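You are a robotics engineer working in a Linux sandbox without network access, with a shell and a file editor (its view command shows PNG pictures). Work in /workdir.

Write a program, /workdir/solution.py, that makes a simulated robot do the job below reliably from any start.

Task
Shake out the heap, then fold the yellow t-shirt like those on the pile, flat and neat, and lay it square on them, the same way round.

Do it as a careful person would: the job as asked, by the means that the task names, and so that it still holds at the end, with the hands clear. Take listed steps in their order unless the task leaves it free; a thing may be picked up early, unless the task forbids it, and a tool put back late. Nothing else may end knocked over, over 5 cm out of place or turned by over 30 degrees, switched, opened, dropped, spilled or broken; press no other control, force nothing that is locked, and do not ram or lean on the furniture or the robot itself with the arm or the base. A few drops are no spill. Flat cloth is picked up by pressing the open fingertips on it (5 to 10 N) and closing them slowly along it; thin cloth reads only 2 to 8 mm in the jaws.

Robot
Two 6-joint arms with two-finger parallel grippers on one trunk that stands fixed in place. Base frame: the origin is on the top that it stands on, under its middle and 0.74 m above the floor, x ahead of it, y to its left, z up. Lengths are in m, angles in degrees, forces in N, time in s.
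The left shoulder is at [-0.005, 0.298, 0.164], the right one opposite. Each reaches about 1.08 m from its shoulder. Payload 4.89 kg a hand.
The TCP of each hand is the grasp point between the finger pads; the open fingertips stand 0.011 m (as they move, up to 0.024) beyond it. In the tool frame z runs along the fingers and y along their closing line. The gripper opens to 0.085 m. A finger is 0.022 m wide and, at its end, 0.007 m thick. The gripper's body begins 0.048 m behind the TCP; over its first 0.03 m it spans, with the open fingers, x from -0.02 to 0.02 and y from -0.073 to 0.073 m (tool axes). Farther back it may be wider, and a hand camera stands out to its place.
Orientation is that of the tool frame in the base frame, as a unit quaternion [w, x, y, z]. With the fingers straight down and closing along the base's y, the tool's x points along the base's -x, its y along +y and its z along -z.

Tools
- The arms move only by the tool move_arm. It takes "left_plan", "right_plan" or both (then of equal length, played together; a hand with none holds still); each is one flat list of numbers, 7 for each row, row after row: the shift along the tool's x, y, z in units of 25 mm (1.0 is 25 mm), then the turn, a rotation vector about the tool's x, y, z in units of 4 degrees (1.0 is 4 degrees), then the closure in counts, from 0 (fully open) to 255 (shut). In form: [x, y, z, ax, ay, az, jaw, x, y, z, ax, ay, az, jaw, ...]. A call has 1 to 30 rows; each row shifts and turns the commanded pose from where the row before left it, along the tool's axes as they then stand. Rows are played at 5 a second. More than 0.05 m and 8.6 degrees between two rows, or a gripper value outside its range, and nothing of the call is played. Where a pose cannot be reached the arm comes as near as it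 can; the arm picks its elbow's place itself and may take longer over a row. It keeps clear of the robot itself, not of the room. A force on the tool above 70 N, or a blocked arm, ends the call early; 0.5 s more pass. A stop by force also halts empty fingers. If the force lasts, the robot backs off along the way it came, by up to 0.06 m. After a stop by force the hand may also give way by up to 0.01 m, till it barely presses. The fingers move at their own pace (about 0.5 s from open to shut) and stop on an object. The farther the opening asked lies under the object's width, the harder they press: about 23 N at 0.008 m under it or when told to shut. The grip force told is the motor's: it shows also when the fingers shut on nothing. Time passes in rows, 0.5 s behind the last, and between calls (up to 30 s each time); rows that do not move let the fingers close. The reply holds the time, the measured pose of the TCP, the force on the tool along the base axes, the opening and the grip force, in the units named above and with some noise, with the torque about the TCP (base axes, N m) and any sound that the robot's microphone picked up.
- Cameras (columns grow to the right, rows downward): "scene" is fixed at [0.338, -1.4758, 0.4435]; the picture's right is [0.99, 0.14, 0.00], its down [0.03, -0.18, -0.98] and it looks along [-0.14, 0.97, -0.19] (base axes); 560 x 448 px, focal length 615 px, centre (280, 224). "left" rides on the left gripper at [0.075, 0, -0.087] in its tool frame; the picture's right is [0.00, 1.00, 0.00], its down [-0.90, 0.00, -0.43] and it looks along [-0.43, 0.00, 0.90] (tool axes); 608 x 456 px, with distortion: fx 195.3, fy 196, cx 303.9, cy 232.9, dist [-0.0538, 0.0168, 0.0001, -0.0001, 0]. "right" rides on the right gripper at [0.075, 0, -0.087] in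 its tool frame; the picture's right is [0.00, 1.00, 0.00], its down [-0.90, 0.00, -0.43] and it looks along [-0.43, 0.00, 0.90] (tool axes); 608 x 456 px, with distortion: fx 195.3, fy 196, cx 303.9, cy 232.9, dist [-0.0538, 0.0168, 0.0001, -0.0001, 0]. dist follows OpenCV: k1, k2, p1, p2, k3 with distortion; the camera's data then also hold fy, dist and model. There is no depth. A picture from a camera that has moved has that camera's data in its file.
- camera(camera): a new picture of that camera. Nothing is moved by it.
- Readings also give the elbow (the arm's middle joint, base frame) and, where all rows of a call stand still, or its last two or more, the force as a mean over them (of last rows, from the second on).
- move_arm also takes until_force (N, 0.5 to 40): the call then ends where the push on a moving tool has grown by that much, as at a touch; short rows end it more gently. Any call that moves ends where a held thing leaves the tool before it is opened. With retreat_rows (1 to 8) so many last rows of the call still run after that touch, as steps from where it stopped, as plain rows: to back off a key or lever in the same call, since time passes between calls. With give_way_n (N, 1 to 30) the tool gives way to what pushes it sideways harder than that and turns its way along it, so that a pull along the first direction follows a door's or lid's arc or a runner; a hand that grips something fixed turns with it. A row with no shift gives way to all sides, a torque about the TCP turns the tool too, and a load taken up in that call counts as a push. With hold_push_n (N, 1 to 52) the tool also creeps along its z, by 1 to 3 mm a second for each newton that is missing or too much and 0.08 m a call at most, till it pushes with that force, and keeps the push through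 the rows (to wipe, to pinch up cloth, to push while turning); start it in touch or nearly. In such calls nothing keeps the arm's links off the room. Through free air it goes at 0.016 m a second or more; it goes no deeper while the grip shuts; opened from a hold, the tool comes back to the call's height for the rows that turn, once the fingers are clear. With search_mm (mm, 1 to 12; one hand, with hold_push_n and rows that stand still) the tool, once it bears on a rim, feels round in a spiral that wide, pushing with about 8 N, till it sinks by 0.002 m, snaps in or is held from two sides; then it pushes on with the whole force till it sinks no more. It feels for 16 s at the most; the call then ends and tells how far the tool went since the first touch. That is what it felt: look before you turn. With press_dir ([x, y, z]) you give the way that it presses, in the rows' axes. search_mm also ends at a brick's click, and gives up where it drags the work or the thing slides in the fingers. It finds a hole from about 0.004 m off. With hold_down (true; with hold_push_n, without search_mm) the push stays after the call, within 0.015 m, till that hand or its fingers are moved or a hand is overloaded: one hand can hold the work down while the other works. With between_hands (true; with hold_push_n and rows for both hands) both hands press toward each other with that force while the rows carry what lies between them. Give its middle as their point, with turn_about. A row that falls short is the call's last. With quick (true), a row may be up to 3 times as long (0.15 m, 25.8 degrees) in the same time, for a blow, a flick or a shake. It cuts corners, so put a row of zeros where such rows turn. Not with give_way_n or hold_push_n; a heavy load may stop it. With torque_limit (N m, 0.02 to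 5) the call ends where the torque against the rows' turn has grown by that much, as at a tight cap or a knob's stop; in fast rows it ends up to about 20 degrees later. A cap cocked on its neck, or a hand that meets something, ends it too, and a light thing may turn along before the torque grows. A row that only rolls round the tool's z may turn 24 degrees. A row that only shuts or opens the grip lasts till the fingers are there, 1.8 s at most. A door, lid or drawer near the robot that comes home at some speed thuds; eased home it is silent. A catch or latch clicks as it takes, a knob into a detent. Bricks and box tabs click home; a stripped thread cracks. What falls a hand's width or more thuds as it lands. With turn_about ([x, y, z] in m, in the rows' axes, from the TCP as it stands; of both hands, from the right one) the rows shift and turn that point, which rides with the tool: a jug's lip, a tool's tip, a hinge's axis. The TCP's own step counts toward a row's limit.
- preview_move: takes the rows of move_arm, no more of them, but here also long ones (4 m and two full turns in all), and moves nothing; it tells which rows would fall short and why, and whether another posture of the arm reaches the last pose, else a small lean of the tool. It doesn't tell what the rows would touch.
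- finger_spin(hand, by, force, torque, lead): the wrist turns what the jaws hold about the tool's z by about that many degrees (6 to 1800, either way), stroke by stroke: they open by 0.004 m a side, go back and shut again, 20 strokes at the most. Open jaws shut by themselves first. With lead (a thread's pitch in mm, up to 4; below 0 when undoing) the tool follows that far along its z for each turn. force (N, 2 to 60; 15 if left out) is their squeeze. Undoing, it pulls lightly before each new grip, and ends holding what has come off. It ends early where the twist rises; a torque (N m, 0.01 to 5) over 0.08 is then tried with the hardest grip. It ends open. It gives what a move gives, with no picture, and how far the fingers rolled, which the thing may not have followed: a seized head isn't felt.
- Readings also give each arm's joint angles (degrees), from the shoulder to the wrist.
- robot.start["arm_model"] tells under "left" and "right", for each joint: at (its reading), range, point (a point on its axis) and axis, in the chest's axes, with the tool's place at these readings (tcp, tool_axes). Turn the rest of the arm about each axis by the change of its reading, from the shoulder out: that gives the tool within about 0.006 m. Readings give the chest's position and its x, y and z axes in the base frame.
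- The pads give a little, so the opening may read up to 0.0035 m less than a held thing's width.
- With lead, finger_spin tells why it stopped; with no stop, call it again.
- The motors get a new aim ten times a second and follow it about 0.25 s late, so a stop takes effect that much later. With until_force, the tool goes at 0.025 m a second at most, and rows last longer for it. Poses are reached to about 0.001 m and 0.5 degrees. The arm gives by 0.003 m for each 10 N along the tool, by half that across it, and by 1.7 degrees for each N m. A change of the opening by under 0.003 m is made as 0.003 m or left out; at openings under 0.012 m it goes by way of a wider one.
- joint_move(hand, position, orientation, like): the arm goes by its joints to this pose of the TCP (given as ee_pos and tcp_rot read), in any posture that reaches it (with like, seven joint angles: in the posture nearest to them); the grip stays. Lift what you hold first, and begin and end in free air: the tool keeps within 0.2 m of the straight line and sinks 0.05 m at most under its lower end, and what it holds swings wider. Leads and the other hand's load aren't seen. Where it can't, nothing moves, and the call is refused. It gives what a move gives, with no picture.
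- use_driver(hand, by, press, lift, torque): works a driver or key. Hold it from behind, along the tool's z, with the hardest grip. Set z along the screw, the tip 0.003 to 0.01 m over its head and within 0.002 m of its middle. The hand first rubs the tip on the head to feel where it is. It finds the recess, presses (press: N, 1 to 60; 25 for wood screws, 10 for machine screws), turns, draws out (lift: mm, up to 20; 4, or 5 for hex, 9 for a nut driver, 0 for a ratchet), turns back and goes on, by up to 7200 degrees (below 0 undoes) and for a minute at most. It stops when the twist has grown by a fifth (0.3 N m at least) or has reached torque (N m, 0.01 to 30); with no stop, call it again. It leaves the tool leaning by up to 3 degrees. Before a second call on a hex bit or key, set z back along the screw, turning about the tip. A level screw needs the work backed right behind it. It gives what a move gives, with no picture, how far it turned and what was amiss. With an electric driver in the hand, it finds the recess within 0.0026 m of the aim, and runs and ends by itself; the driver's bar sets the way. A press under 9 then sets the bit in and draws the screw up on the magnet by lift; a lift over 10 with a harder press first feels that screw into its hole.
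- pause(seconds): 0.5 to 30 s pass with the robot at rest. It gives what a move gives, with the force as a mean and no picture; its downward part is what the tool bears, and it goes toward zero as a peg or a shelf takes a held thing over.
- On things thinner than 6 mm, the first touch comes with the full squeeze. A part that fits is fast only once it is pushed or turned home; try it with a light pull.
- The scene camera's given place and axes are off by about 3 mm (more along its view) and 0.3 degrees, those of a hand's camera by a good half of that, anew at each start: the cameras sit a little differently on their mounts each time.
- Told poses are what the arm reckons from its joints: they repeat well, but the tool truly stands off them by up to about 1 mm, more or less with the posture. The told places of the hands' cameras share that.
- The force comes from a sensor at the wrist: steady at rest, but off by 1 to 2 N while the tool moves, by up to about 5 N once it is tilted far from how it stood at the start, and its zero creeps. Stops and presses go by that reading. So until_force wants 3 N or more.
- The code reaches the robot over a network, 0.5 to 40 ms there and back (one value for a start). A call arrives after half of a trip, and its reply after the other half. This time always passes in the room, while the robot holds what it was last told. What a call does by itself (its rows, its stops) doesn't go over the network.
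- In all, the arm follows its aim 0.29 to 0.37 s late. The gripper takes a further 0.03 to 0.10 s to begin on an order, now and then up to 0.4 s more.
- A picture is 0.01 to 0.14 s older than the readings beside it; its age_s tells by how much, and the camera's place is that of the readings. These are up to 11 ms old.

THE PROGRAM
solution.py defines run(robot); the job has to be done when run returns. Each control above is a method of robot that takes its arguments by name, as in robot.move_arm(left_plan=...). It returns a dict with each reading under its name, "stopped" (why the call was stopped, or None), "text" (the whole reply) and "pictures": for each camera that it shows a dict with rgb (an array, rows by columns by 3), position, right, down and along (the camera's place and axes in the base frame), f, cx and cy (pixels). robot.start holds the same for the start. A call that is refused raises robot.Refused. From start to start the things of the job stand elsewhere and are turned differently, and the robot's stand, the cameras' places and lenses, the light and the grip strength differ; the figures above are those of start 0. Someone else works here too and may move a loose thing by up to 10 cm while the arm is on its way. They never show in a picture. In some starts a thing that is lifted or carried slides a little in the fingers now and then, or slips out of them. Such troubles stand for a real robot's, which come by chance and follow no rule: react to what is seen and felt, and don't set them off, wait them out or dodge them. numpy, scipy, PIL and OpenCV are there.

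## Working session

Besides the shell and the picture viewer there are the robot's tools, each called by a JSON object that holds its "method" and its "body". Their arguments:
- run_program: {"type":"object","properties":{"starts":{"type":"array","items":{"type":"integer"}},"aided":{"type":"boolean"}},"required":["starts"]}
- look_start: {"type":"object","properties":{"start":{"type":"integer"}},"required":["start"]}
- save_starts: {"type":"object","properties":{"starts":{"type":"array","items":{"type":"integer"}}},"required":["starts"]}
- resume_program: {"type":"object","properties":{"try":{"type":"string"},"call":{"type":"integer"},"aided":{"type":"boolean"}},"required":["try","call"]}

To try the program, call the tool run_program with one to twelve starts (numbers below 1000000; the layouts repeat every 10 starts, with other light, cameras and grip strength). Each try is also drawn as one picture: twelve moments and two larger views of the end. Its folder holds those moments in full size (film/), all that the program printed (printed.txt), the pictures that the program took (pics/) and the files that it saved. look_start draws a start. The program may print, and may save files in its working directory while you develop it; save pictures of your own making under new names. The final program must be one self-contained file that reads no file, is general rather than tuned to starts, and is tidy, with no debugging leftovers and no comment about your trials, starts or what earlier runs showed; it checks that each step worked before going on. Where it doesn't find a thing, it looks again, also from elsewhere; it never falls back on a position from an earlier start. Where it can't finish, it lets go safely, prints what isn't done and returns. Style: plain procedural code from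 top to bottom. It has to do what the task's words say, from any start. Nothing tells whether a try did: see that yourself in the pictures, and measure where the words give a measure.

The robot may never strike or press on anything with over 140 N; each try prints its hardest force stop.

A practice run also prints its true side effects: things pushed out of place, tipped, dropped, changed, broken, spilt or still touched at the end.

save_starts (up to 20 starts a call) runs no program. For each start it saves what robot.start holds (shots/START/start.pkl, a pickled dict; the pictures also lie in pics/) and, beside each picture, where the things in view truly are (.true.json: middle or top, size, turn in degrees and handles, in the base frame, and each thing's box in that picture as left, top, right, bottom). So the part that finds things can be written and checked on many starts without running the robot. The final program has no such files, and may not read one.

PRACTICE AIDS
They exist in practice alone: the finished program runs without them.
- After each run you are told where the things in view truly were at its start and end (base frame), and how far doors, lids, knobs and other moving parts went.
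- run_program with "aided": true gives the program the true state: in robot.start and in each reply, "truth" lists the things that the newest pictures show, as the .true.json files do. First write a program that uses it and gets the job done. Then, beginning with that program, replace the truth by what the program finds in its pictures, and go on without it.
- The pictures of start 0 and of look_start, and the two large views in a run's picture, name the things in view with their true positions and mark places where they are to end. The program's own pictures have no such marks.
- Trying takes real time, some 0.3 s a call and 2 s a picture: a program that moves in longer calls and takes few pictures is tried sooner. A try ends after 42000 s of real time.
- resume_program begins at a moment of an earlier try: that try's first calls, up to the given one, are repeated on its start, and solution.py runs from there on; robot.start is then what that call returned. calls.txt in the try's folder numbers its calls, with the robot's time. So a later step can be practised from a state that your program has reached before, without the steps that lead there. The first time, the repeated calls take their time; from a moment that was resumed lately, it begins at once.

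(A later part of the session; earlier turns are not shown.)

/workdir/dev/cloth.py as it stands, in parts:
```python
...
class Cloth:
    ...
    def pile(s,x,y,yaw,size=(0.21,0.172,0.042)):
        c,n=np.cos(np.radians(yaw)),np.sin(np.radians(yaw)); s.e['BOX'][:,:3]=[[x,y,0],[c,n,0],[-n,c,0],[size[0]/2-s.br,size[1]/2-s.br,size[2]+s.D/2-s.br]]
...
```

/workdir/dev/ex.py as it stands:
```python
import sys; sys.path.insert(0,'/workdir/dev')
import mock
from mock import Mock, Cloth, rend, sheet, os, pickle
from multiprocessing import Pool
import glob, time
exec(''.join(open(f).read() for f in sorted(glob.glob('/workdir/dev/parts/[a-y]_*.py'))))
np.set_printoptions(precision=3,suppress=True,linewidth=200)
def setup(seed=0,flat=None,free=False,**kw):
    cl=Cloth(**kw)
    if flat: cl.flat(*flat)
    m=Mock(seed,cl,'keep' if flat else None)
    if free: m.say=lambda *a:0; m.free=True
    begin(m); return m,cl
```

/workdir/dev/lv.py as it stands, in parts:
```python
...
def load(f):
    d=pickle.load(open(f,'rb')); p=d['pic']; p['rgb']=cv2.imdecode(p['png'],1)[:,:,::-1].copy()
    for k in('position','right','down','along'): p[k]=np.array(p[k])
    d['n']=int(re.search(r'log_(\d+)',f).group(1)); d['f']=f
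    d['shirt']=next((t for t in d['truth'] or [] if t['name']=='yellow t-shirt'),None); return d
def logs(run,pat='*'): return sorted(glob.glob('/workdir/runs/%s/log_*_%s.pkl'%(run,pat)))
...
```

```bash
cd /workdir/dev; cat parts/d_see.py; cat v17.py; cat v11.py
```

```text
# ---------------------------------------------------------------- seeing

def project(picture, points):
    ray = points - picture["position"]
    depth = np.maximum(ray @ picture["along"], 1e-3)
    x, y = ray @ picture["right"] / depth, ray @ picture["down"] / depth
    square = np.minimum(x * x + y * y, 6)
    bend = 1 + picture["dist"][0] * square + picture["dist"][1] * square ** 2
    return ((x * bend * picture["f"] + picture["cx"]).astype(np.float32),
            (y * bend * picture["fy"] + picture["cy"]).astype(np.float32))


def morph(mask, operation, radius):
    kernel = cv2.getStructuringElement(cv2.MORPH_ELLIPSE, (2 * round(radius / CELL) + 1,) * 2)
    return cv2.morphologyEx(mask.astype(np.uint8), operation, kernel) > 0


def cells(points):
    return (points - GRID[0, 0]) / CELL


def signed_distance(mask):
    """For each cell, how far it lies outside of the mask (m); negative inside."""
    outside = cv2.distanceTransform((~mask).astype(np.uint8), cv2.DIST_L2, 5)
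    inside = cv2.distanceTransform(mask.astype(np.uint8), cv2.DIST_L2, 5)
    return CELL * np.where(mask, 0.5 - inside, outside - 0.5)


def sample(field, points):
    return ndimage.map_coordinates(field, cells(points).T, order=1, mode="nearest")


def filled(polygon):
    corners = np.round(16 * cells(polygon)[:, ::-1]).astype(np.int32)
    return cv2.fillPoly(np.zeros(GRID.shape[:2], np.uint8), [corners], 1, shift=4) > 0


def top_view(picture, height):
    """The picture laid on the table's grid at this height, sorted into colours."""
    column, row = project(picture, np.dstack([GRID, np.full(GRID.shape[:2], height)]))
    rows, columns = picture["rgb"].shape[:2]
    seen = (column > 1) & (column < columns - 2) & (row > 1) & (row < rows - 2)
    rgb = cv2.remap(picture["rgb"], column, row, cv2.INTER_LINEAR).astype(np.float32)
    rgb = cv2.GaussianBlur(rgb, (0, 0), 0.6) + 4
    table = seen & (rgb.max(2) < 1.35 * rgb.min(2)) & (rgb.sum(2) > 150)
    if table.sum() < 100:
        raise Trouble("the camera does not see the table")
    red, green, blue = np.moveaxis(rgb / np.median(rgb[table], 0), 2, 0)
    warm = seen & (red > 1.6 * blue) & (red > 0.3)
    red_band = morph(warm & (green < 0.58 * red), cv2.MORPH_OPEN, 0.004)
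    blue_band = seen & (blue > 1.22 * red) & (green < 1.38 * red) & (blue > 0.4) & (signed_distance(red_band) < 0.07)
    blue_band = morph(blue_band, cv2.MORPH_OPEN, 0.004)
    stripes = morph(red_band | blue_band, cv2.MORPH_CLOSE, 0.026)
    cloth = ndimage.binary_fill_holes(morph(warm | stripes, cv2.MORPH_CLOSE, 0.006))
    return {"cloth": morph(cloth, cv2.MORPH_OPEN, 0.004), "red": red_band, "blue": blue_band, "seen": seen,
            "dark": morph(red + green + blue < 1.15, cv2.MORPH_DILATE, 0.004),
            "eye": np.array(picture["position"]), "height": height}


def patches(view, without=False):
    """The separate pieces of cloth in a view, the largest first."""
    labels, count = ndimage.label(morph(view["cloth"] & ~np.bool_(without), cv2.MORPH_OPEN, 0.004))
    found = []
    for label in range(1, count + 1):
        mask = labels == label
        if mask.sum() * CELL ** 2 < 0.006:
            continue
        contour = max(cv2.findContours(mask.astype(np.uint8), cv2.RETR_EXTERNAL, cv2.CHAIN_APPROX_NONE)[0], key=len)
        found.append({"points": GRID[mask], "outline": GRID[contour[::4, 0, 1], contour[::4, 0, 0]],
                      "distance": signed_distance(mask), "red": GRID[mask & view["red"]], "blue": GRID[mask & view["blue"]],
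                      "centre": GRID[mask].mean(0), "area": mask.sum() * CELL ** 2,
                      "whole": view["seen"][morph(mask, cv2.MORPH_DILATE, 0.004)].all()})
    return sorted(found, key=lambda patch: -patch["area"])


def measure(patch, rough):
    """A patch as a box that is headed roughly this way: where its ends are, its size and how ragged it is."""
    points, direction, middle = patch["points"], rough, patch["centre"]
    for _ in range(3):
        along, across = (points - middle) @ heading(direction), (points - middle) @ heading(direction + 90)
        stations = np.linspace(along.min() + 0.025, along.max() - 0.04, 14)
        slices = [across[np.abs(along - station) < 0.004] for station in stations]
        low, high = np.array([s.min(initial=1) for s in slices]), np.array([s.max(initial=-1) for s in slices])
        slope, offset = stats.theilslopes((low + high) / 2, stations)[:2]
        middle = middle + offset * heading(direction + 90)
        direction += np.degrees(np.arctan(slope))
    width = np.median(high - low) + CELL / 2
    back = np.median([along[np.abs(across - lane * width) < 0.004].min(initial=0) for lane in (-0.3, -0.15, 0, 0.15, 0.3)])
    front = np.mean([along[across * side > 0].max(initial=0) for side in (1, -1)])
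    return {"heading": direction, "back": middle + back * heading(direction), "length": front - back, "width": width,
            "centre": middle + (back + front) / 2 * heading(direction),
            "ragged": max(np.abs(across).max() - width / 2, back - along.min()),
            "fill": patch["area"] / (width * (front - back))}


def corners(box):
    along, across = heading(box["heading"]) * box["length"] / 2, heading(box["heading"] + 90) * box["width"] / 2
    return box["centre"] + np.array([along + across, along - across, -along - across, across - along])


def print_pose(band, rough):
    """The middle of a print's red band, and the heading square to the band that is nearest to this one."""
    axis = bearing(np.linalg.eigh(np.cov(band.T))[1][:, 0])
    return band.mean(0), nearest_way(axis, rough)


def whole_bands(view, box):
    """The red bands in a view that show at about the size of the one on this box."""
    labels, count = ndimage.label(morph(view["red"], cv2.MORPH_CLOSE, 0.004))
    bands = [GRID[labels == label] for label in range(1, count + 1)]
    return [band for band in bands if 0.6 < len(band) / len(box["band"]) < 1.5]


def moved_with_print(box, band, rough):
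    """Where a box lies, headed roughly this way, if its red band now lies here."""
    old_middle, old_axis = print_pose(box["band"], box["heading"])
    middle, axis = print_pose(band, rough)
    turn = np.array([heading(axis - old_axis), heading(axis - old_axis + 90)])
    return dict(box, band=band, heading=wrap(box["heading"] + axis - old_axis),
                centre=middle + (box["centre"] - old_middle) @ turn, back=middle + (box["back"] - old_middle) @ turn)


def as_packet(patch):
    """A folded shirt's box, headed toward its collar, or None if the patch is no folded shirt."""
    if len(patch["red"]) * CELL ** 2 < 0.0012:
        return None
    red = patch["red"].mean(0)
    rough = bearing(red - patch["blue"].mean(0) if len(patch["blue"]) > 50 else patch["centre"] - red)
    box = dict(measure(patch, wrap(print_pose(patch["red"], rough)[1])), band=patch["red"])
    squarish = 0.9 < box["length"] / box["width"] < 1.7
    return box if patch["whole"] and squarish and box["fill"] > 0.85 and box["ragged"] < 0.03 else None


def pile_shadow(view):
    """The cells of a view that the pile covers."""
    foot = corners(state["pile"])
    eye = view["eye"]
    top = eye[:2] + (foot - eye[:2]) * (eye[2] - view["height"]) / (eye[2] - PILE_TOP)
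    hull = cv2.convexHull(np.vstack([foot, top]).astype(np.float32))[:, 0]
    return morph(filled(hull), cv2.MORPH_DILATE, 0.012)


def place(pose, points):
    """Where points of the pattern lie for a pose (x, y, collar's heading, then perhaps a fold line)."""
    points = np.array(points, float)
    if len(pose) > 3:
        normal = heading(pose[3])
        points = points - 2 * np.maximum(points @ normal - pose[4], 0)[..., None] * normal
    return pose[:2] + points @ np.array([heading(pose[2] - 90), -heading(pose[2])])


def misfit(pose, patch):
    """Distances from the patch's outline to the pattern's, and of the pattern's beyond the patch."""
    points = (patch["outline"] - pose[:2]) @ np.array([heading(pose[2] - 90), -heading(pose[2])]).T
    distance = sample(state["pattern"], points + PATTERN_ORIGIN)
    if len(pose) > 3:
        normal = heading(pose[3])
        beyond = points @ normal - pose[4]
        mirrored = sample(state["pattern"], points - 2 * beyond[:, None] * normal + PATTERN_ORIGIN)
        distance = np.maximum(np.minimum(distance, mirrored), beyond)
    return np.concatenate([distance + CELL / 2, np.maximum(sample(patch["distance"], place(pose, state["rim"])), 0)])


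def settle(pose, gaps):
    """The nearest pose at which these gaps are least, and their root mean square there."""
    scale = np.array([0.01, 0.01, 3, 3, 0.01])[:len(pose)]
    shift = optimize.least_squares(lambda s: gaps(pose + (s - 50) * scale), np.full(len(pose), 50.0),
                                   diff_step=1e-3, loss="soft_l1", f_scale=0.004, max_nfev=25).x
    pose = pose + (shift - 50) * scale
    return pose, np.sqrt(np.mean(gaps(pose) ** 2))


def refine(pose, patch):
    return settle(pose, lambda guess: misfit(guess, patch))


def recognise(patch, folds):
    """Fit the pattern to a patch, starting from each of these fold lines; an empty one stands for none."""
    fits = []
    for fold in folds:
        guesses = []
        for direction in range(0, 360, 15):
            pose = np.array([0, 0, direction, *fold], float)
            pose[:2] = patch["centre"] - place(pose, state["rim"]).mean(0)
            guesses.append(pose)
        guesses.sort(key=lambda guess: np.abs(misfit(guess, patch)).sum())
        fits += [refine(guess, patch) for guess in guesses[:3]]
    return min(fits, key=lambda fit: fit[1])


def fit_body(pose, patch, least=-1.0):
    """Fit the pattern by its hem, sides and neck alone, from this far across on; the sleeves may be curled."""
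    rim = state["rim"]
    body = rim[((rim[:, 1] > ARMPIT[1] + 0.04) | (np.abs(rim[:, 0]) < NECK[0] + 0.02)) & (rim[:, 0] > least)]
    return settle(pose, lambda guess: sample(patch["distance"], place(guess, body)))


def find_hem(patch):
    """The pattern's pose if an end of the patch is the straight hem with its two square corners, else None."""
    rim = state["rim"][state["rim"][:, 1] > HEM[1] - 0.065]

    def gaps(pose):
        return sample(patch["distance"], place(pose, rim))

    guesses = []
    for direction in range(0, 360, 4):
        along, across = patch["outline"] @ heading(direction), patch["outline"] @ heading(direction + 90)
        end = across[along < along.min() + 0.04]
        top = (along.min() + HEM[1]) * heading(direction) + (end.min() + end.max()) / 2 * heading(direction + 90)
        guesses.append(np.append(top, direction))
    fits = [settle(guess, gaps) for guess in sorted(guesses, key=lambda guess: np.abs(gaps(guess)).sum())[:4]]
    pose, error = min(fits, key=lambda fit: fit[1])
    return pose if error < 0.0048 else None


def tip_near(patch, point, outward):
    """The point of the outline near this one that stands out farthest."""
    offsets = patch["outline"] - point
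    return patch["outline"][np.argmax(offsets @ outward - 8 * dot(offsets, offsets))]


def draw_pattern():
    half = np.array([(0.0, 0.016), (0.03, 0.012), NECK, SHOULDER, SLEEVE, CUFF, ARMPIT, HEM])
    polygon = np.vstack([half, half[:0:-1] * [-1, 1]])
    state["pattern"] = signed_distance(filled(polygon + PATTERN_ORIGIN))
    state["rim"] = np.vstack([np.linspace(a, b, int(np.linalg.norm(b - a) / 0.015) + 1, endpoint=False)
                              for a, b in zip(polygon, np.roll(polygon, -1, 0))])
"""v17.py run...: the packets on the pile in logged tries"""
from lv import *
from v9 import frame
rows=[]
for run in sys.argv[1:]:
    A=[load(f) for f in logs(run,'look_*')]; pile=[t for x in A for t in x['truth'] if t['name'].startswith('folded') and t['centre'][2]>0.02][-1]
    for f in logs(run,'packet_on_pile_*'):
        d=load(f); im,px=frame(d['pic'],np.array(pile['centre'][:2]),pile['yaw']+90,0.052,res=0.0008)
        for p in d['shirt']['corners']: cv2.circle(im,px(np.array(p)),2,(255,0,255),-1)
        for p in d['shirt']['own_corners']+[d['shirt']['neck']]: cv2.circle(im,px(np.array(p)),2,(0,255,255),-1)
        cv2.putText(im,run[-3:]+' top %.3f'%d['shirt']['top_z'],(3,12),0,0.45,(0,0,255)); rows.append(im)
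sheet('/tmp/a.png',rows,3)
"""last picture of unaided tries in the true pile's frame: v11.py batch start:x,y,yaw ..."""
from lv import *
from v9 import frame
from replay import pic
ims=[]
for a in sys.argv[2:]:
    s,p=a.split(':'); x,y,yaw=map(float,p.split(','))
    f=sorted(glob.glob('/workdir/runs/%s_start%s/pics/*_right.png'%(sys.argv[1],s)))[-1]
    im,_=frame(pic(f),np.array([x,y]),yaw+90,0.05); cv2.putText(im,s,(3,12),0,0.45,(0,0,255)); ims.append(im)
sheet('/tmp/c.png',ims,4)
```

```bash
cd /workdir; ls runs/023_start201; grep "on pile" runs/023_start201/trace.txt | cut -c1-1500; cat dev/z_log.py | head -150
```

```text
calls.txt
film
film.png
log_002_look_left.pkl
log_004_look_left.pkl
log_006_still_there_left.pkl
log_013_look_right.pkl
log_016_still_there_right.pkl
log_022_look_left.pkl
log_024_still_there_left.pkl
log_033_look_left.pkl
log_035_still_there_left.pkl
log_045_look_left.pkl
log_047_still_there_left.pkl
log_051_x-fold_over_left.pkl
log_052_x-fold_over_right.pkl
log_054_x-let_go_left.pkl
log_055_x-let_go_right.pkl
log_057_look_left.pkl
log_059_still_there_left.pkl
log_063_x-fold_over_left.pkl
log_064_x-fold_over_right.pkl
log_066_x-let_go_left.pkl
log_067_x-let_go_right.pkl
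log_069_look_left.pkl
log_071_still_there_left.pkl
log_075_x-fold_over_left.pkl
log_076_x-fold_over_right.pkl
log_078_x-let_go_left.pkl
log_079_x-let_go_right.pkl
log_081_look_left.pkl
log_083_look_left.pkl
log_085_still_there_left.pkl
log_090_x-stack_left.pkl
log_091_x-stack_right.pkl
log_092_pile_has_moved_right.pkl
log_094_x-stack_left.pkl
log_095_x-stack_right.pkl
log_097_x-let_go_left.pkl
log_098_x-let_go_right.pkl
log_100_packet_on_pile_right.pkl
log_101_end_scene.pkl
log_102_end_left.pkl
pics
printed.txt
solution.py
trace.txt
 192.1  6396 #100    on pile ({'heading': -5.52, 'back': [0.006, 0.202], 'length': 0.214, 'width': 0.177, 'centre': [0.112, 0.192], 'ragged': 0.002, 'fill': 0.954}, 'together', {'heading': -1.364, 'back': [-0.012, 0.195], 'length': 0.221, 'width': 0.174, 'centre': [0.099, 0.193], 'ragged': 0.006, 'fill': 0.978}, True)


# ================================================================ practice log (not part of the program)
import os, pickle, time
np.set_printoptions(precision=3, suppress=True, linewidth=250)
G = globals(); LOG = dict(n=0, t0=time.time(), where=[], folded=False)
class TimeUp(BaseException): pass
def hours(): return (time.time() - LOG['t0']) / 3600
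def say(*a): print('%6.1f %5.0f #%-3d' % (state['reply']['clock'], hours() * 3600, LOG['n']), *a, file=open('trace.txt', 'a'), flush=True)
class Logged:
    def __init__(s, robot): s.r, s.start, s.Refused = robot, robot.start, robot.Refused
    def camera(s, camera, tag=None):
        r = s.r.camera(camera=camera); LOG['n'] += 1; pic = dict(r['pictures'][camera]); tag = tag or (LOG['where'] or ['top'])[-1]
        pic['png'] = cv2.imencode('.png', pic.pop('rgb')[:, :, ::-1])[1]
        pickle.dump(dict(pic=pic, truth=r.get('truth'), clock=state['reply']['clock'], poses=state['poses'].copy(), reply={k: v for k, v in state['reply'].items() if k not in ('pictures', 'truth')}, where=list(LOG['where']), pile=state.get('pile')), open('log_%03d_%s_%s.pkl' % (LOG['n'], tag, camera), 'wb'))
        if tag in ('look', 'end', 'packet_on_pile'):
            for t in r.get('truth') or []: say('   truth', {k: v for k, v in t.items() if k != 'corners'})
        return r
    def move_arm(s, **k):
        r = s.r.move_arm(**k); LOG['n'] += 1; state['reply'] = r; w = LOG['where'] or ['top']
        extra = [l for l in r['text'].split('\n') if not l.startswith(('clock', 'left_', 'right_', 'chest', 'head pan')) and 'joints allow' not in l]
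        busy = any(state['holding']) or w[-1:] in (['pinch'], ['let_go'])
        if busy or extra: say('   ', '/'.join(w[-2:]), len(k.get('left_plan', k.get('right_plan'))) // 7, *['| %s %s F %s %.4f' % (h[0], r[h + '_ee_pos'], r[h + '_contact_force'], r[h + '_opening']) for h in HANDS if h + '_plan' in k], *extra)
        if busy:
            for c in [h for h in HANDS if h + '_plan' in k and ('stack' in w or 'fold_over' in w) and w[-1] != 'pinch']: s.camera(c, 'x-' + w[-1])
        return r
def traced(name, before=None, after=None):
    f = G[name]
    def g(*a, **k):
        if before: before(*a)
        LOG['where'].append(name)
        try: r = f(*a, **k)
        except Trouble as e:
            say(name, 'TROUBLE', e); raise
        finally: LOG['where'].pop()
        if after: after(r, *a)
        return r
    G[name] = g
def cap(limit, name):
    def before(*a):
        if hours() > limit and not any(state['holding']): raise TimeUp(name)
        say('>>', name, *[np.round(x * 1.0, 3).tolist() for x in a if isinstance(x, (int, np.bool_, np.ndarray))])
    return before
def rounded(box): return {k: np.round(v, 3).tolist() for k, v in box.items() if k != 'band'}
for name in ('look', 'pinch', 'let_go', 'still_there', 'lay_down', 'lift_and_shake', 'travel', 'take'): traced(name)
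for name in ('draw_out', 'lay_between', 'lay_by_sleeves', 'lay_by_hem'): traced(name, cap(SPREAD_HOURS, name))
for name in ('fold_over', 'stack'): traced(name, cap(FOLD_HOURS, name))
if 'fold_sleeve' in G: traced('fold_sleeve', None, lambda r, s, p: say('   sleeve in', r[1], 'reach %.3f' % ((r[0]['outline'] - r[1][:2]) @ heading(r[1][2] - 90)).max()))
traced('recognise', None, lambda r, p, f: say('   fit', r[0], '%.1f mm' % (r[1] * 1000), 'red', len(p['red']), 'area %.4f' % p['area']))
traced('find_pile', None, lambda r: say('   pile', rounded(state['pile'])))
traced('pile_has_moved', None, lambda r: say('   pile now', rounded(state['pile'])))
traced('packet_on_pile', None, lambda r, *p: say('   on pile', r and (rounded(r[1]), 'together', rounded(measure(r[0], state['pile']['heading'])), r[2])))
traced('flat_pose', None, lambda r, s: say('   flat', r, 'area %.4f' % s['area'], len(state['lays'])))
traced('one_side_folded', None, lambda r, s: say('   one side', r))
traced('find_hem', None, lambda r, s: say('   hem', r))
traced('neat_strip', None, lambda r, s: say('   strip', rounded(measure(s, state['spread'][2])), bool(r)))
traced('neat_packet', None, lambda r, s: r and say('   packet', rounded(r)))
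traced('far_ends', None, lambda r, s, o: say('   span %.3f' % np.linalg.norm(r[0] - o)))
job = run
def run(robot):
    here = os.getcwd(); number = int(here.split('start')[-1]) if 'start' in here else 0
    chosen = variant(number); G.update(chosen); print(chosen); logged = Logged(robot)
    try: job(logged)
    except TimeUp as e: print('TIME UP before', e)
    logged.camera('scene', 'end'); logged.camera('left', 'end'); say('end')
```

```bash
cd /workdir/dev; python v17.py 023_start201 023_start203 023_start205 023_start207 023_start209 023_start213 2>&1 | tail -3
```

```text
(no output)
```

View /tmp/a.png

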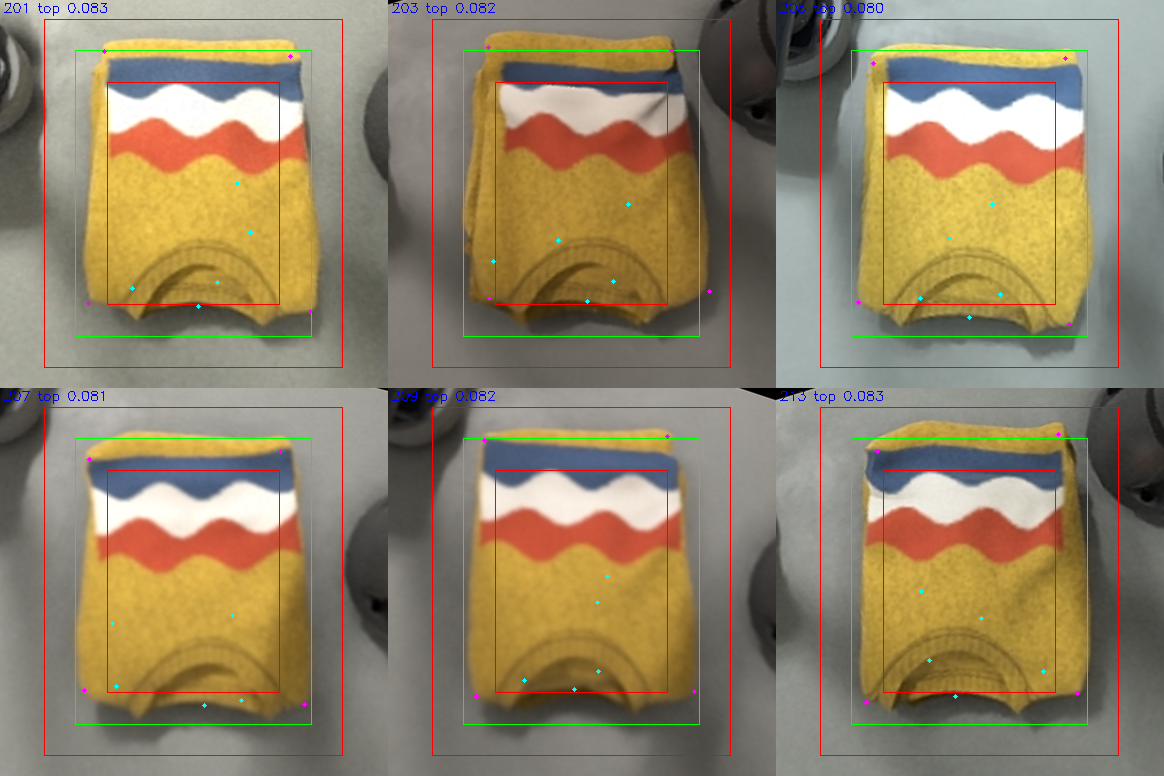

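```bash
cd /workdir/dev; cat lv.py | head -60; cat v9.py | head -30; python - <<'E'
from lv import *
for s in (201,203,205,207,209,213):
    run='023_start%d'%s
    A=[load(f) for f in logs(run,'look_*')]; pile=[t for x in A for t in x['truth'] if t['name'].startswith('folded') and t['centre'][2]>0.02][-1]
    d=load(logs(run,'packet_on_pile_*')[-1])
    h=np.radians(pile['yaw']+90); R=np.array([[np.cos(h),np.sin(h)],[-np.sin(h),np.cos(h)]])
    c=np.array(pile['centre'][:2])
    sh=d['shirt']
    print(s, 'pile size',pile['size'], 'shirt keys', [k for k in sh], )
    print('   centre',np.round(R@(np.array(sh['centre'][:2])-c),4),'size',sh['size'],'yaw',sh.get('yaw'),pile['yaw'])
    print('   corners',np.round([R@(np.array(p[:2])-c) for p in sh['corners']],3).tolist(),'neck',np.round(R@(np.array(sh['neck'][:2])-c),3))
print(pile)
E
```

```text
"""viewer of the practice logs"""
import vis,glob,pickle,cv2,numpy as np,sys,re
def load(f):
    d=pickle.load(open(f,'rb')); p=d['pic']; p['rgb']=cv2.imdecode(p['png'],1)[:,:,::-1].copy()
    for k in('position','right','down','along'): p[k]=np.array(p[k])
    d['n']=int(re.search(r'log_(\d+)',f).group(1)); d['f']=f
    d['shirt']=next((t for t in d['truth'] or [] if t['name']=='yellow t-shirt'),None); return d
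def logs(run,pat='*'): return sorted(glob.glob('/workdir/runs/%s/log_*_%s.pkl'%(run,pat)))
def top(d,box=(0.08,0.7,-0.42,0.22),res=0.002,z=0.005,label='',marks=True):
    x0,x1,y0,y1=box; im=vis.topview(d['pic'],x0,x1,y0,y1,z=z,res=res,grid=False)[:round((x1-x0)/res),:round((y1-y0)/res)].copy()
    t=d['shirt']
    if t and marks:
        for p,n in zip(t['own_corners']+[t['neck']],['H0','H1','S0','S1','N']):
            c=(int((p[1]-y0)/res),int((p[0]-x0)/res)); cv2.circle(im,c,2,(255,0,255),-1); cv2.putText(im,n,(c[0]+3,c[1]),0,0.35,(255,0,255))
    cv2.putText(im,label,(3,12),0,0.45,(0,0,255)); return im
def sheet(f,ims,n):
    h=max(i.shape[0] for i in ims); w=max(i.shape[1] for i in ims); ims=[np.pad(i,((0,h-i.shape[0]),(0,w-i.shape[1]),(0,0))) for i in ims]
    ims+=[np.zeros_like(ims[0])]*(-len(ims)%n); vis.save(f,np.concatenate([np.concatenate(ims[i:i+n],1) for i in range(0,len(ims),n)],0))
if __name__=='__main__':
    ims=[]
    for run in sys.argv[1:]:
        for f in logs(run,'look_*')[2:]:
            d=load(f)
            if d['pic']['position'][0]>0.3: ims.append(top(d,(0.08,0.7,-0.42,0.2) if d['pic']['position'][1]<0.08 else (0.08,0.7,-0.14,0.48),label='%s #%d'%(run[-2:],d['n'])))
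    sheet('/tmp/a.png',ims,6)
"""packets on the pile in the pile's own frame, with the pile's true box"""
from lv import *
from ex import heading,project
ims=[]
def frame(pic,o,yaw,z,res=0.001,half=0.155):
    a=np.arange(-half,half,res); A,B=np.meshgrid(a,a,indexing='ij')
    P=o+A[...,None]*heading(yaw)+B[...,None]*heading(yaw+90)
    u,v=project(pic,np.dstack([P,np.full(A.shape,z)])); im=cv2.remap(pic['rgb'],u,v,cv2.INTER_CUBIC)
    c=int(half/res)
    for m,col in ((0,(0,255,0)),(0.025,(255,0,0)),(-0.025,(255,0,0))):
        cv2.rectangle(im,(c-int((0.0945+m)/res),c-int((0.1145+m)/res)),(c+int((0.0945+m)/res),c+int((0.1145+m)/res)),col,1)
    return im,(lambda p:(int(((p[:2]-o)@heading(yaw+90)+half)/res),int(((p[:2]-o)@heading(yaw)+half)/res)))
if __name__=='__main__':
  for run in sys.argv[1:]:
    fs=logs(run,'*'); ii=[k for k,f in enumerate(fs) if 'x-stack' in f]
    if not ii: continue
    pile=None; done=False
    for k,f in enumerate(fs):
        if '_look_' not in f and '_packet_on_pile_' not in f: continue
        d=load(f)
        for t in d['truth'] or []:
            if t['name'].startswith('folded') and t['centre'][2]>0.02: pile=t
        if k<ii[0]: last=d
        elif not done:
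            done=True
            if not ims:
                im,_=frame(last['pic'],np.array(pile['centre'][:2]),pile['yaw']+90,0.032); ims.append(im)
            im,px=frame(d['pic'],np.array(pile['centre'][:2]),pile['yaw']+90,0.05)
            for p in d['shirt']['corners']+[d['shirt']['neck']]: cv2.circle(im,px(np.array(p)),2,(255,0,255),-1)
            cv2.putText(im,run[-2:],(3,12),0,0.45,(0,0,255)); ims.append(im)
201 pile size [0.189, 0.229, 0.021] shirt keys ['name', 'centre', 'corners', 'top_z', 'own_corners', 'lies_open', 'neck']Traceback (most recent call last):
  File "<stdin>", line 10, in <module>
KeyError: 'size'
```

```bash
cd /workdir/dev; python - <<'E'
from lv import *
for s in (201,203,205,207,209,213):
    run='023_start%d'%s
    A=[load(f) for f in logs(run,'look_*')]; pile=[t for x in A for t in x['truth'] if t['name'].startswith('folded') and t['centre'][2]>0.02][-1]
    d=load(logs(run,'packet_on_pile_*')[-1])
    h=np.radians(pile['yaw']+90); R=np.array([[np.cos(h),np.sin(h)],[-np.sin(h),np.cos(h)]])
    c=np.array(pile['centre'][:2])
    sh=d['shirt']
    print(s,'centre',np.round(R@(np.array(sh['centre'][:2])-c),4), 'mine pile', np.round(R@(d['pile']['centre']-c),4), round(d['pile']['heading']-(pile['yaw']+90),1))
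    print('   corners',np.round([R@(np.array(p[:2])-c) for p in sh['corners']],3).tolist(),'neck',np.round(R@(np.array(sh['neck'][:2])-c),3))
print(pile)
E
```

```text
201 centre [-0.0162  0.0042] mine pile [0.0039 0.0016] 0.5
   corners [[0.088, -0.085], [0.094, 0.093], [-0.11, 0.077], [-0.113, -0.071]] neck [0.09  0.004]
203 centre [-0.022   0.0037] mine pile [-0.0004 -0.0007] 1.1
   corners [[0.084, -0.074], [0.078, 0.102], [-0.115, 0.072], [-0.117, -0.075]] neck [0.086 0.004]
205 centre [-0.0109  0.0017] mine pile [0.001  0.0024] 0.7
   corners [[-0.104, -0.077], [0.087, -0.089], [0.105, 0.08], [-0.108, 0.077]] neck [ 0.099 -0.001]
207 centre [-0.0085 -0.0051] mine pile [ 0.0034 -0.0008] 1.5
   corners [[-0.098, -0.084], [0.087, -0.088], [0.098, 0.089], [-0.104, 0.069]] neck [0.099 0.008]
209 centre [-0.0161 -0.0011] mine pile [ 0.0024 -0.0009] 1.1
   corners [[-0.113, -0.078], [0.091, -0.084], [0.088, 0.09], [-0.117, 0.068]] neck [ 0.086 -0.006]
213 centre [-0.0201  0.0043] mine pile [0.0047 0.0019] 1.2
   corners [[0.096, -0.082], [0.09, 0.086], [-0.118, 0.071], [-0.104, -0.074]] neck [ 0.091 -0.012]
{'name': 'folded yellow t-shirt', 'centre': [0.13, 0.205, 0.031], 'size': [0.189, 0.229, 0.021], 'yaw': -107.0, 'tilt': 0, 'foot_top_z': [0.021, 0.042]}
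```

```bash
cd /workdir/dev; python - <<'E'
from lv import *
for s in (201,203,205,207,209,213):
    run='023_start%d'%s
    A=[load(f) for f in logs(run,'look_*')]; pile=[t for x in A for t in x['truth'] if t['name'].startswith('folded') and t['centre'][2]>0.02][-1]
    h=np.radians(pile['yaw']+90); R=np.array([[np.cos(h),np.sin(h),0],[-np.sin(h),np.cos(h),0],[0,0,1]])
    c=np.array(pile['centre'][:2]+[0])
    print(s)
    for f in logs(run,'x-stack_right')+logs(run,'x-let_go_right')[-1:]:
        d=load(f); sh=d['shirt']; r=d['reply']
        m=(np.array(r['left_ee_pos'])+r['right_ee_pos'])/2
        if sh: print('  ',d['n'],'hands',np.round(R@(m-c),3),'neck',np.round(R@(np.array(sh['neck'])-c),3),'own',np.round([R@(np.array(p)-c) for p in sh['own_corners']],3).tolist())
E
```

```text
201
   91 hands [0.141 0.002 0.281] neck [0.172 0.    0.064] own [[0.132, 0.019, 0.078], [0.134, -0.048, 0.072], [0.161, 0.038, 0.123], [0.134, 0.04, 0.168]]
   95 hands [-0.087 -0.007  0.082] neck [0.088 0.004 0.044] own [[0.07, 0.019, 0.049], [0.075, -0.049, 0.051], [0.029, 0.046, 0.071], [-0.008, 0.035, 0.05]]
   98 hands [-0.087 -0.019  0.169] neck [0.09  0.004 0.043] own [[0.071, 0.019, 0.049], [0.076, -0.049, 0.05], [0.031, 0.046, 0.071], [-0.008, 0.035, 0.051]]
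203
   111 hands [ 0.136 -0.009  0.28 ] neck [0.167 0.012 0.065] own [[0.13, 0.014, 0.077], [0.124, -0.06, 0.081], [0.146, -0.019, 0.119], [0.127, 0.03, 0.156]]
   115 hands [-0.092 -0.02   0.082] neck [0.085 0.005 0.044] own [[0.07, 0.025, 0.05], [0.053, -0.071, 0.053], [0.035, -0.019, 0.058], [0.007, 0.038, 0.059]]
   118 hands [-0.093 -0.035  0.165] neck [0.086 0.004 0.044] own [[0.071, 0.026, 0.05], [0.054, -0.07, 0.053], [0.037, -0.019, 0.057], [0.009, 0.037, 0.059]]
205
   147 hands [0.138 0.003 0.277] neck [0.168 0.002 0.06 ] own [[0.136, 0.017, 0.066], [0.134, -0.047, 0.064], [0.146, -0.019, 0.13], [0.135, 0.016, 0.153]]
   151 hands [-0.089 -0.004  0.083] neck [ 0.097 -0.001  0.047] own [[0.079, 0.024, 0.059], [0.083, -0.04, 0.054], [0.035, -0.016, 0.057], [0.009, 0.018, 0.051]]
   154 hands [-0.094 -0.014  0.171] neck [ 0.099 -0.001  0.046] own [[0.081, 0.025, 0.058], [0.084, -0.04, 0.05], [0.036, -0.016, 0.057], [0.009, 0.018, 0.051]]
207
   102 hands [ 0.14  -0.     0.279] neck [0.17  0.016 0.059] own [[0.136, 0.032, 0.06], [0.135, -0.044, 0.066], [0.16, 0.037, 0.144], [0.149, -0.055, 0.131]]
   106 hands [-0.09  -0.012  0.083] neck [0.098 0.006 0.044] own [[0.096, 0.037, 0.047], [0.082, -0.063, 0.053], [0.027, 0.03, 0.067], [0.032, -0.066, 0.068]]
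   109 hands [-0.095 -0.025  0.17 ] neck [0.099 0.008 0.044] own [[0.095, 0.038, 0.046], [0.083, -0.062, 0.054], [0.027, 0.031, 0.066], [0.033, -0.065, 0.068]]
209
   89 hands [0.139 0.001 0.282] neck [0.162 0.003 0.064] own [[0.131, 0.013, 0.077], [0.136, -0.038, 0.064], [0.145, 0.026, 0.17], [0.134, 0.02, 0.142]]
   93 hands [-0.094 -0.008  0.084] neck [ 0.083 -0.006  0.044] own [[0.07, 0.013, 0.054], [0.076, -0.044, 0.06], [-0.004, 0.02, 0.056], [0.016, 0.013, 0.056]]
   96 hands [-0.098 -0.015  0.172] neck [ 0.086 -0.006  0.044] own [[0.072, 0.014, 0.054], [0.079, -0.046, 0.057], [-0.004, 0.02, 0.056], [0.017, 0.012, 0.056]]
213
   98 hands [0.143 0.008 0.28 ] neck [ 0.175 -0.011  0.06 ] own [[0.132, 0.044, 0.074], [0.138, -0.028, 0.069], [0.163, 0.011, 0.124], [0.153, -0.037, 0.147]]
   102 hands [-0.083 -0.006  0.08 ] neck [ 0.09  -0.012  0.045] own [[0.072, 0.059, 0.047], [0.062, -0.032, 0.049], [0.027, 0.01, 0.076], [0.006, -0.038, 0.06]]
   105 hands [-0.075 -0.029  0.159] neck [ 0.091 -0.012  0.043] own [[0.072, 0.059, 0.047], [0.063, -0.032, 0.047], [0.03, 0.009, 0.075], [0.008, -0.038, 0.059]]
```

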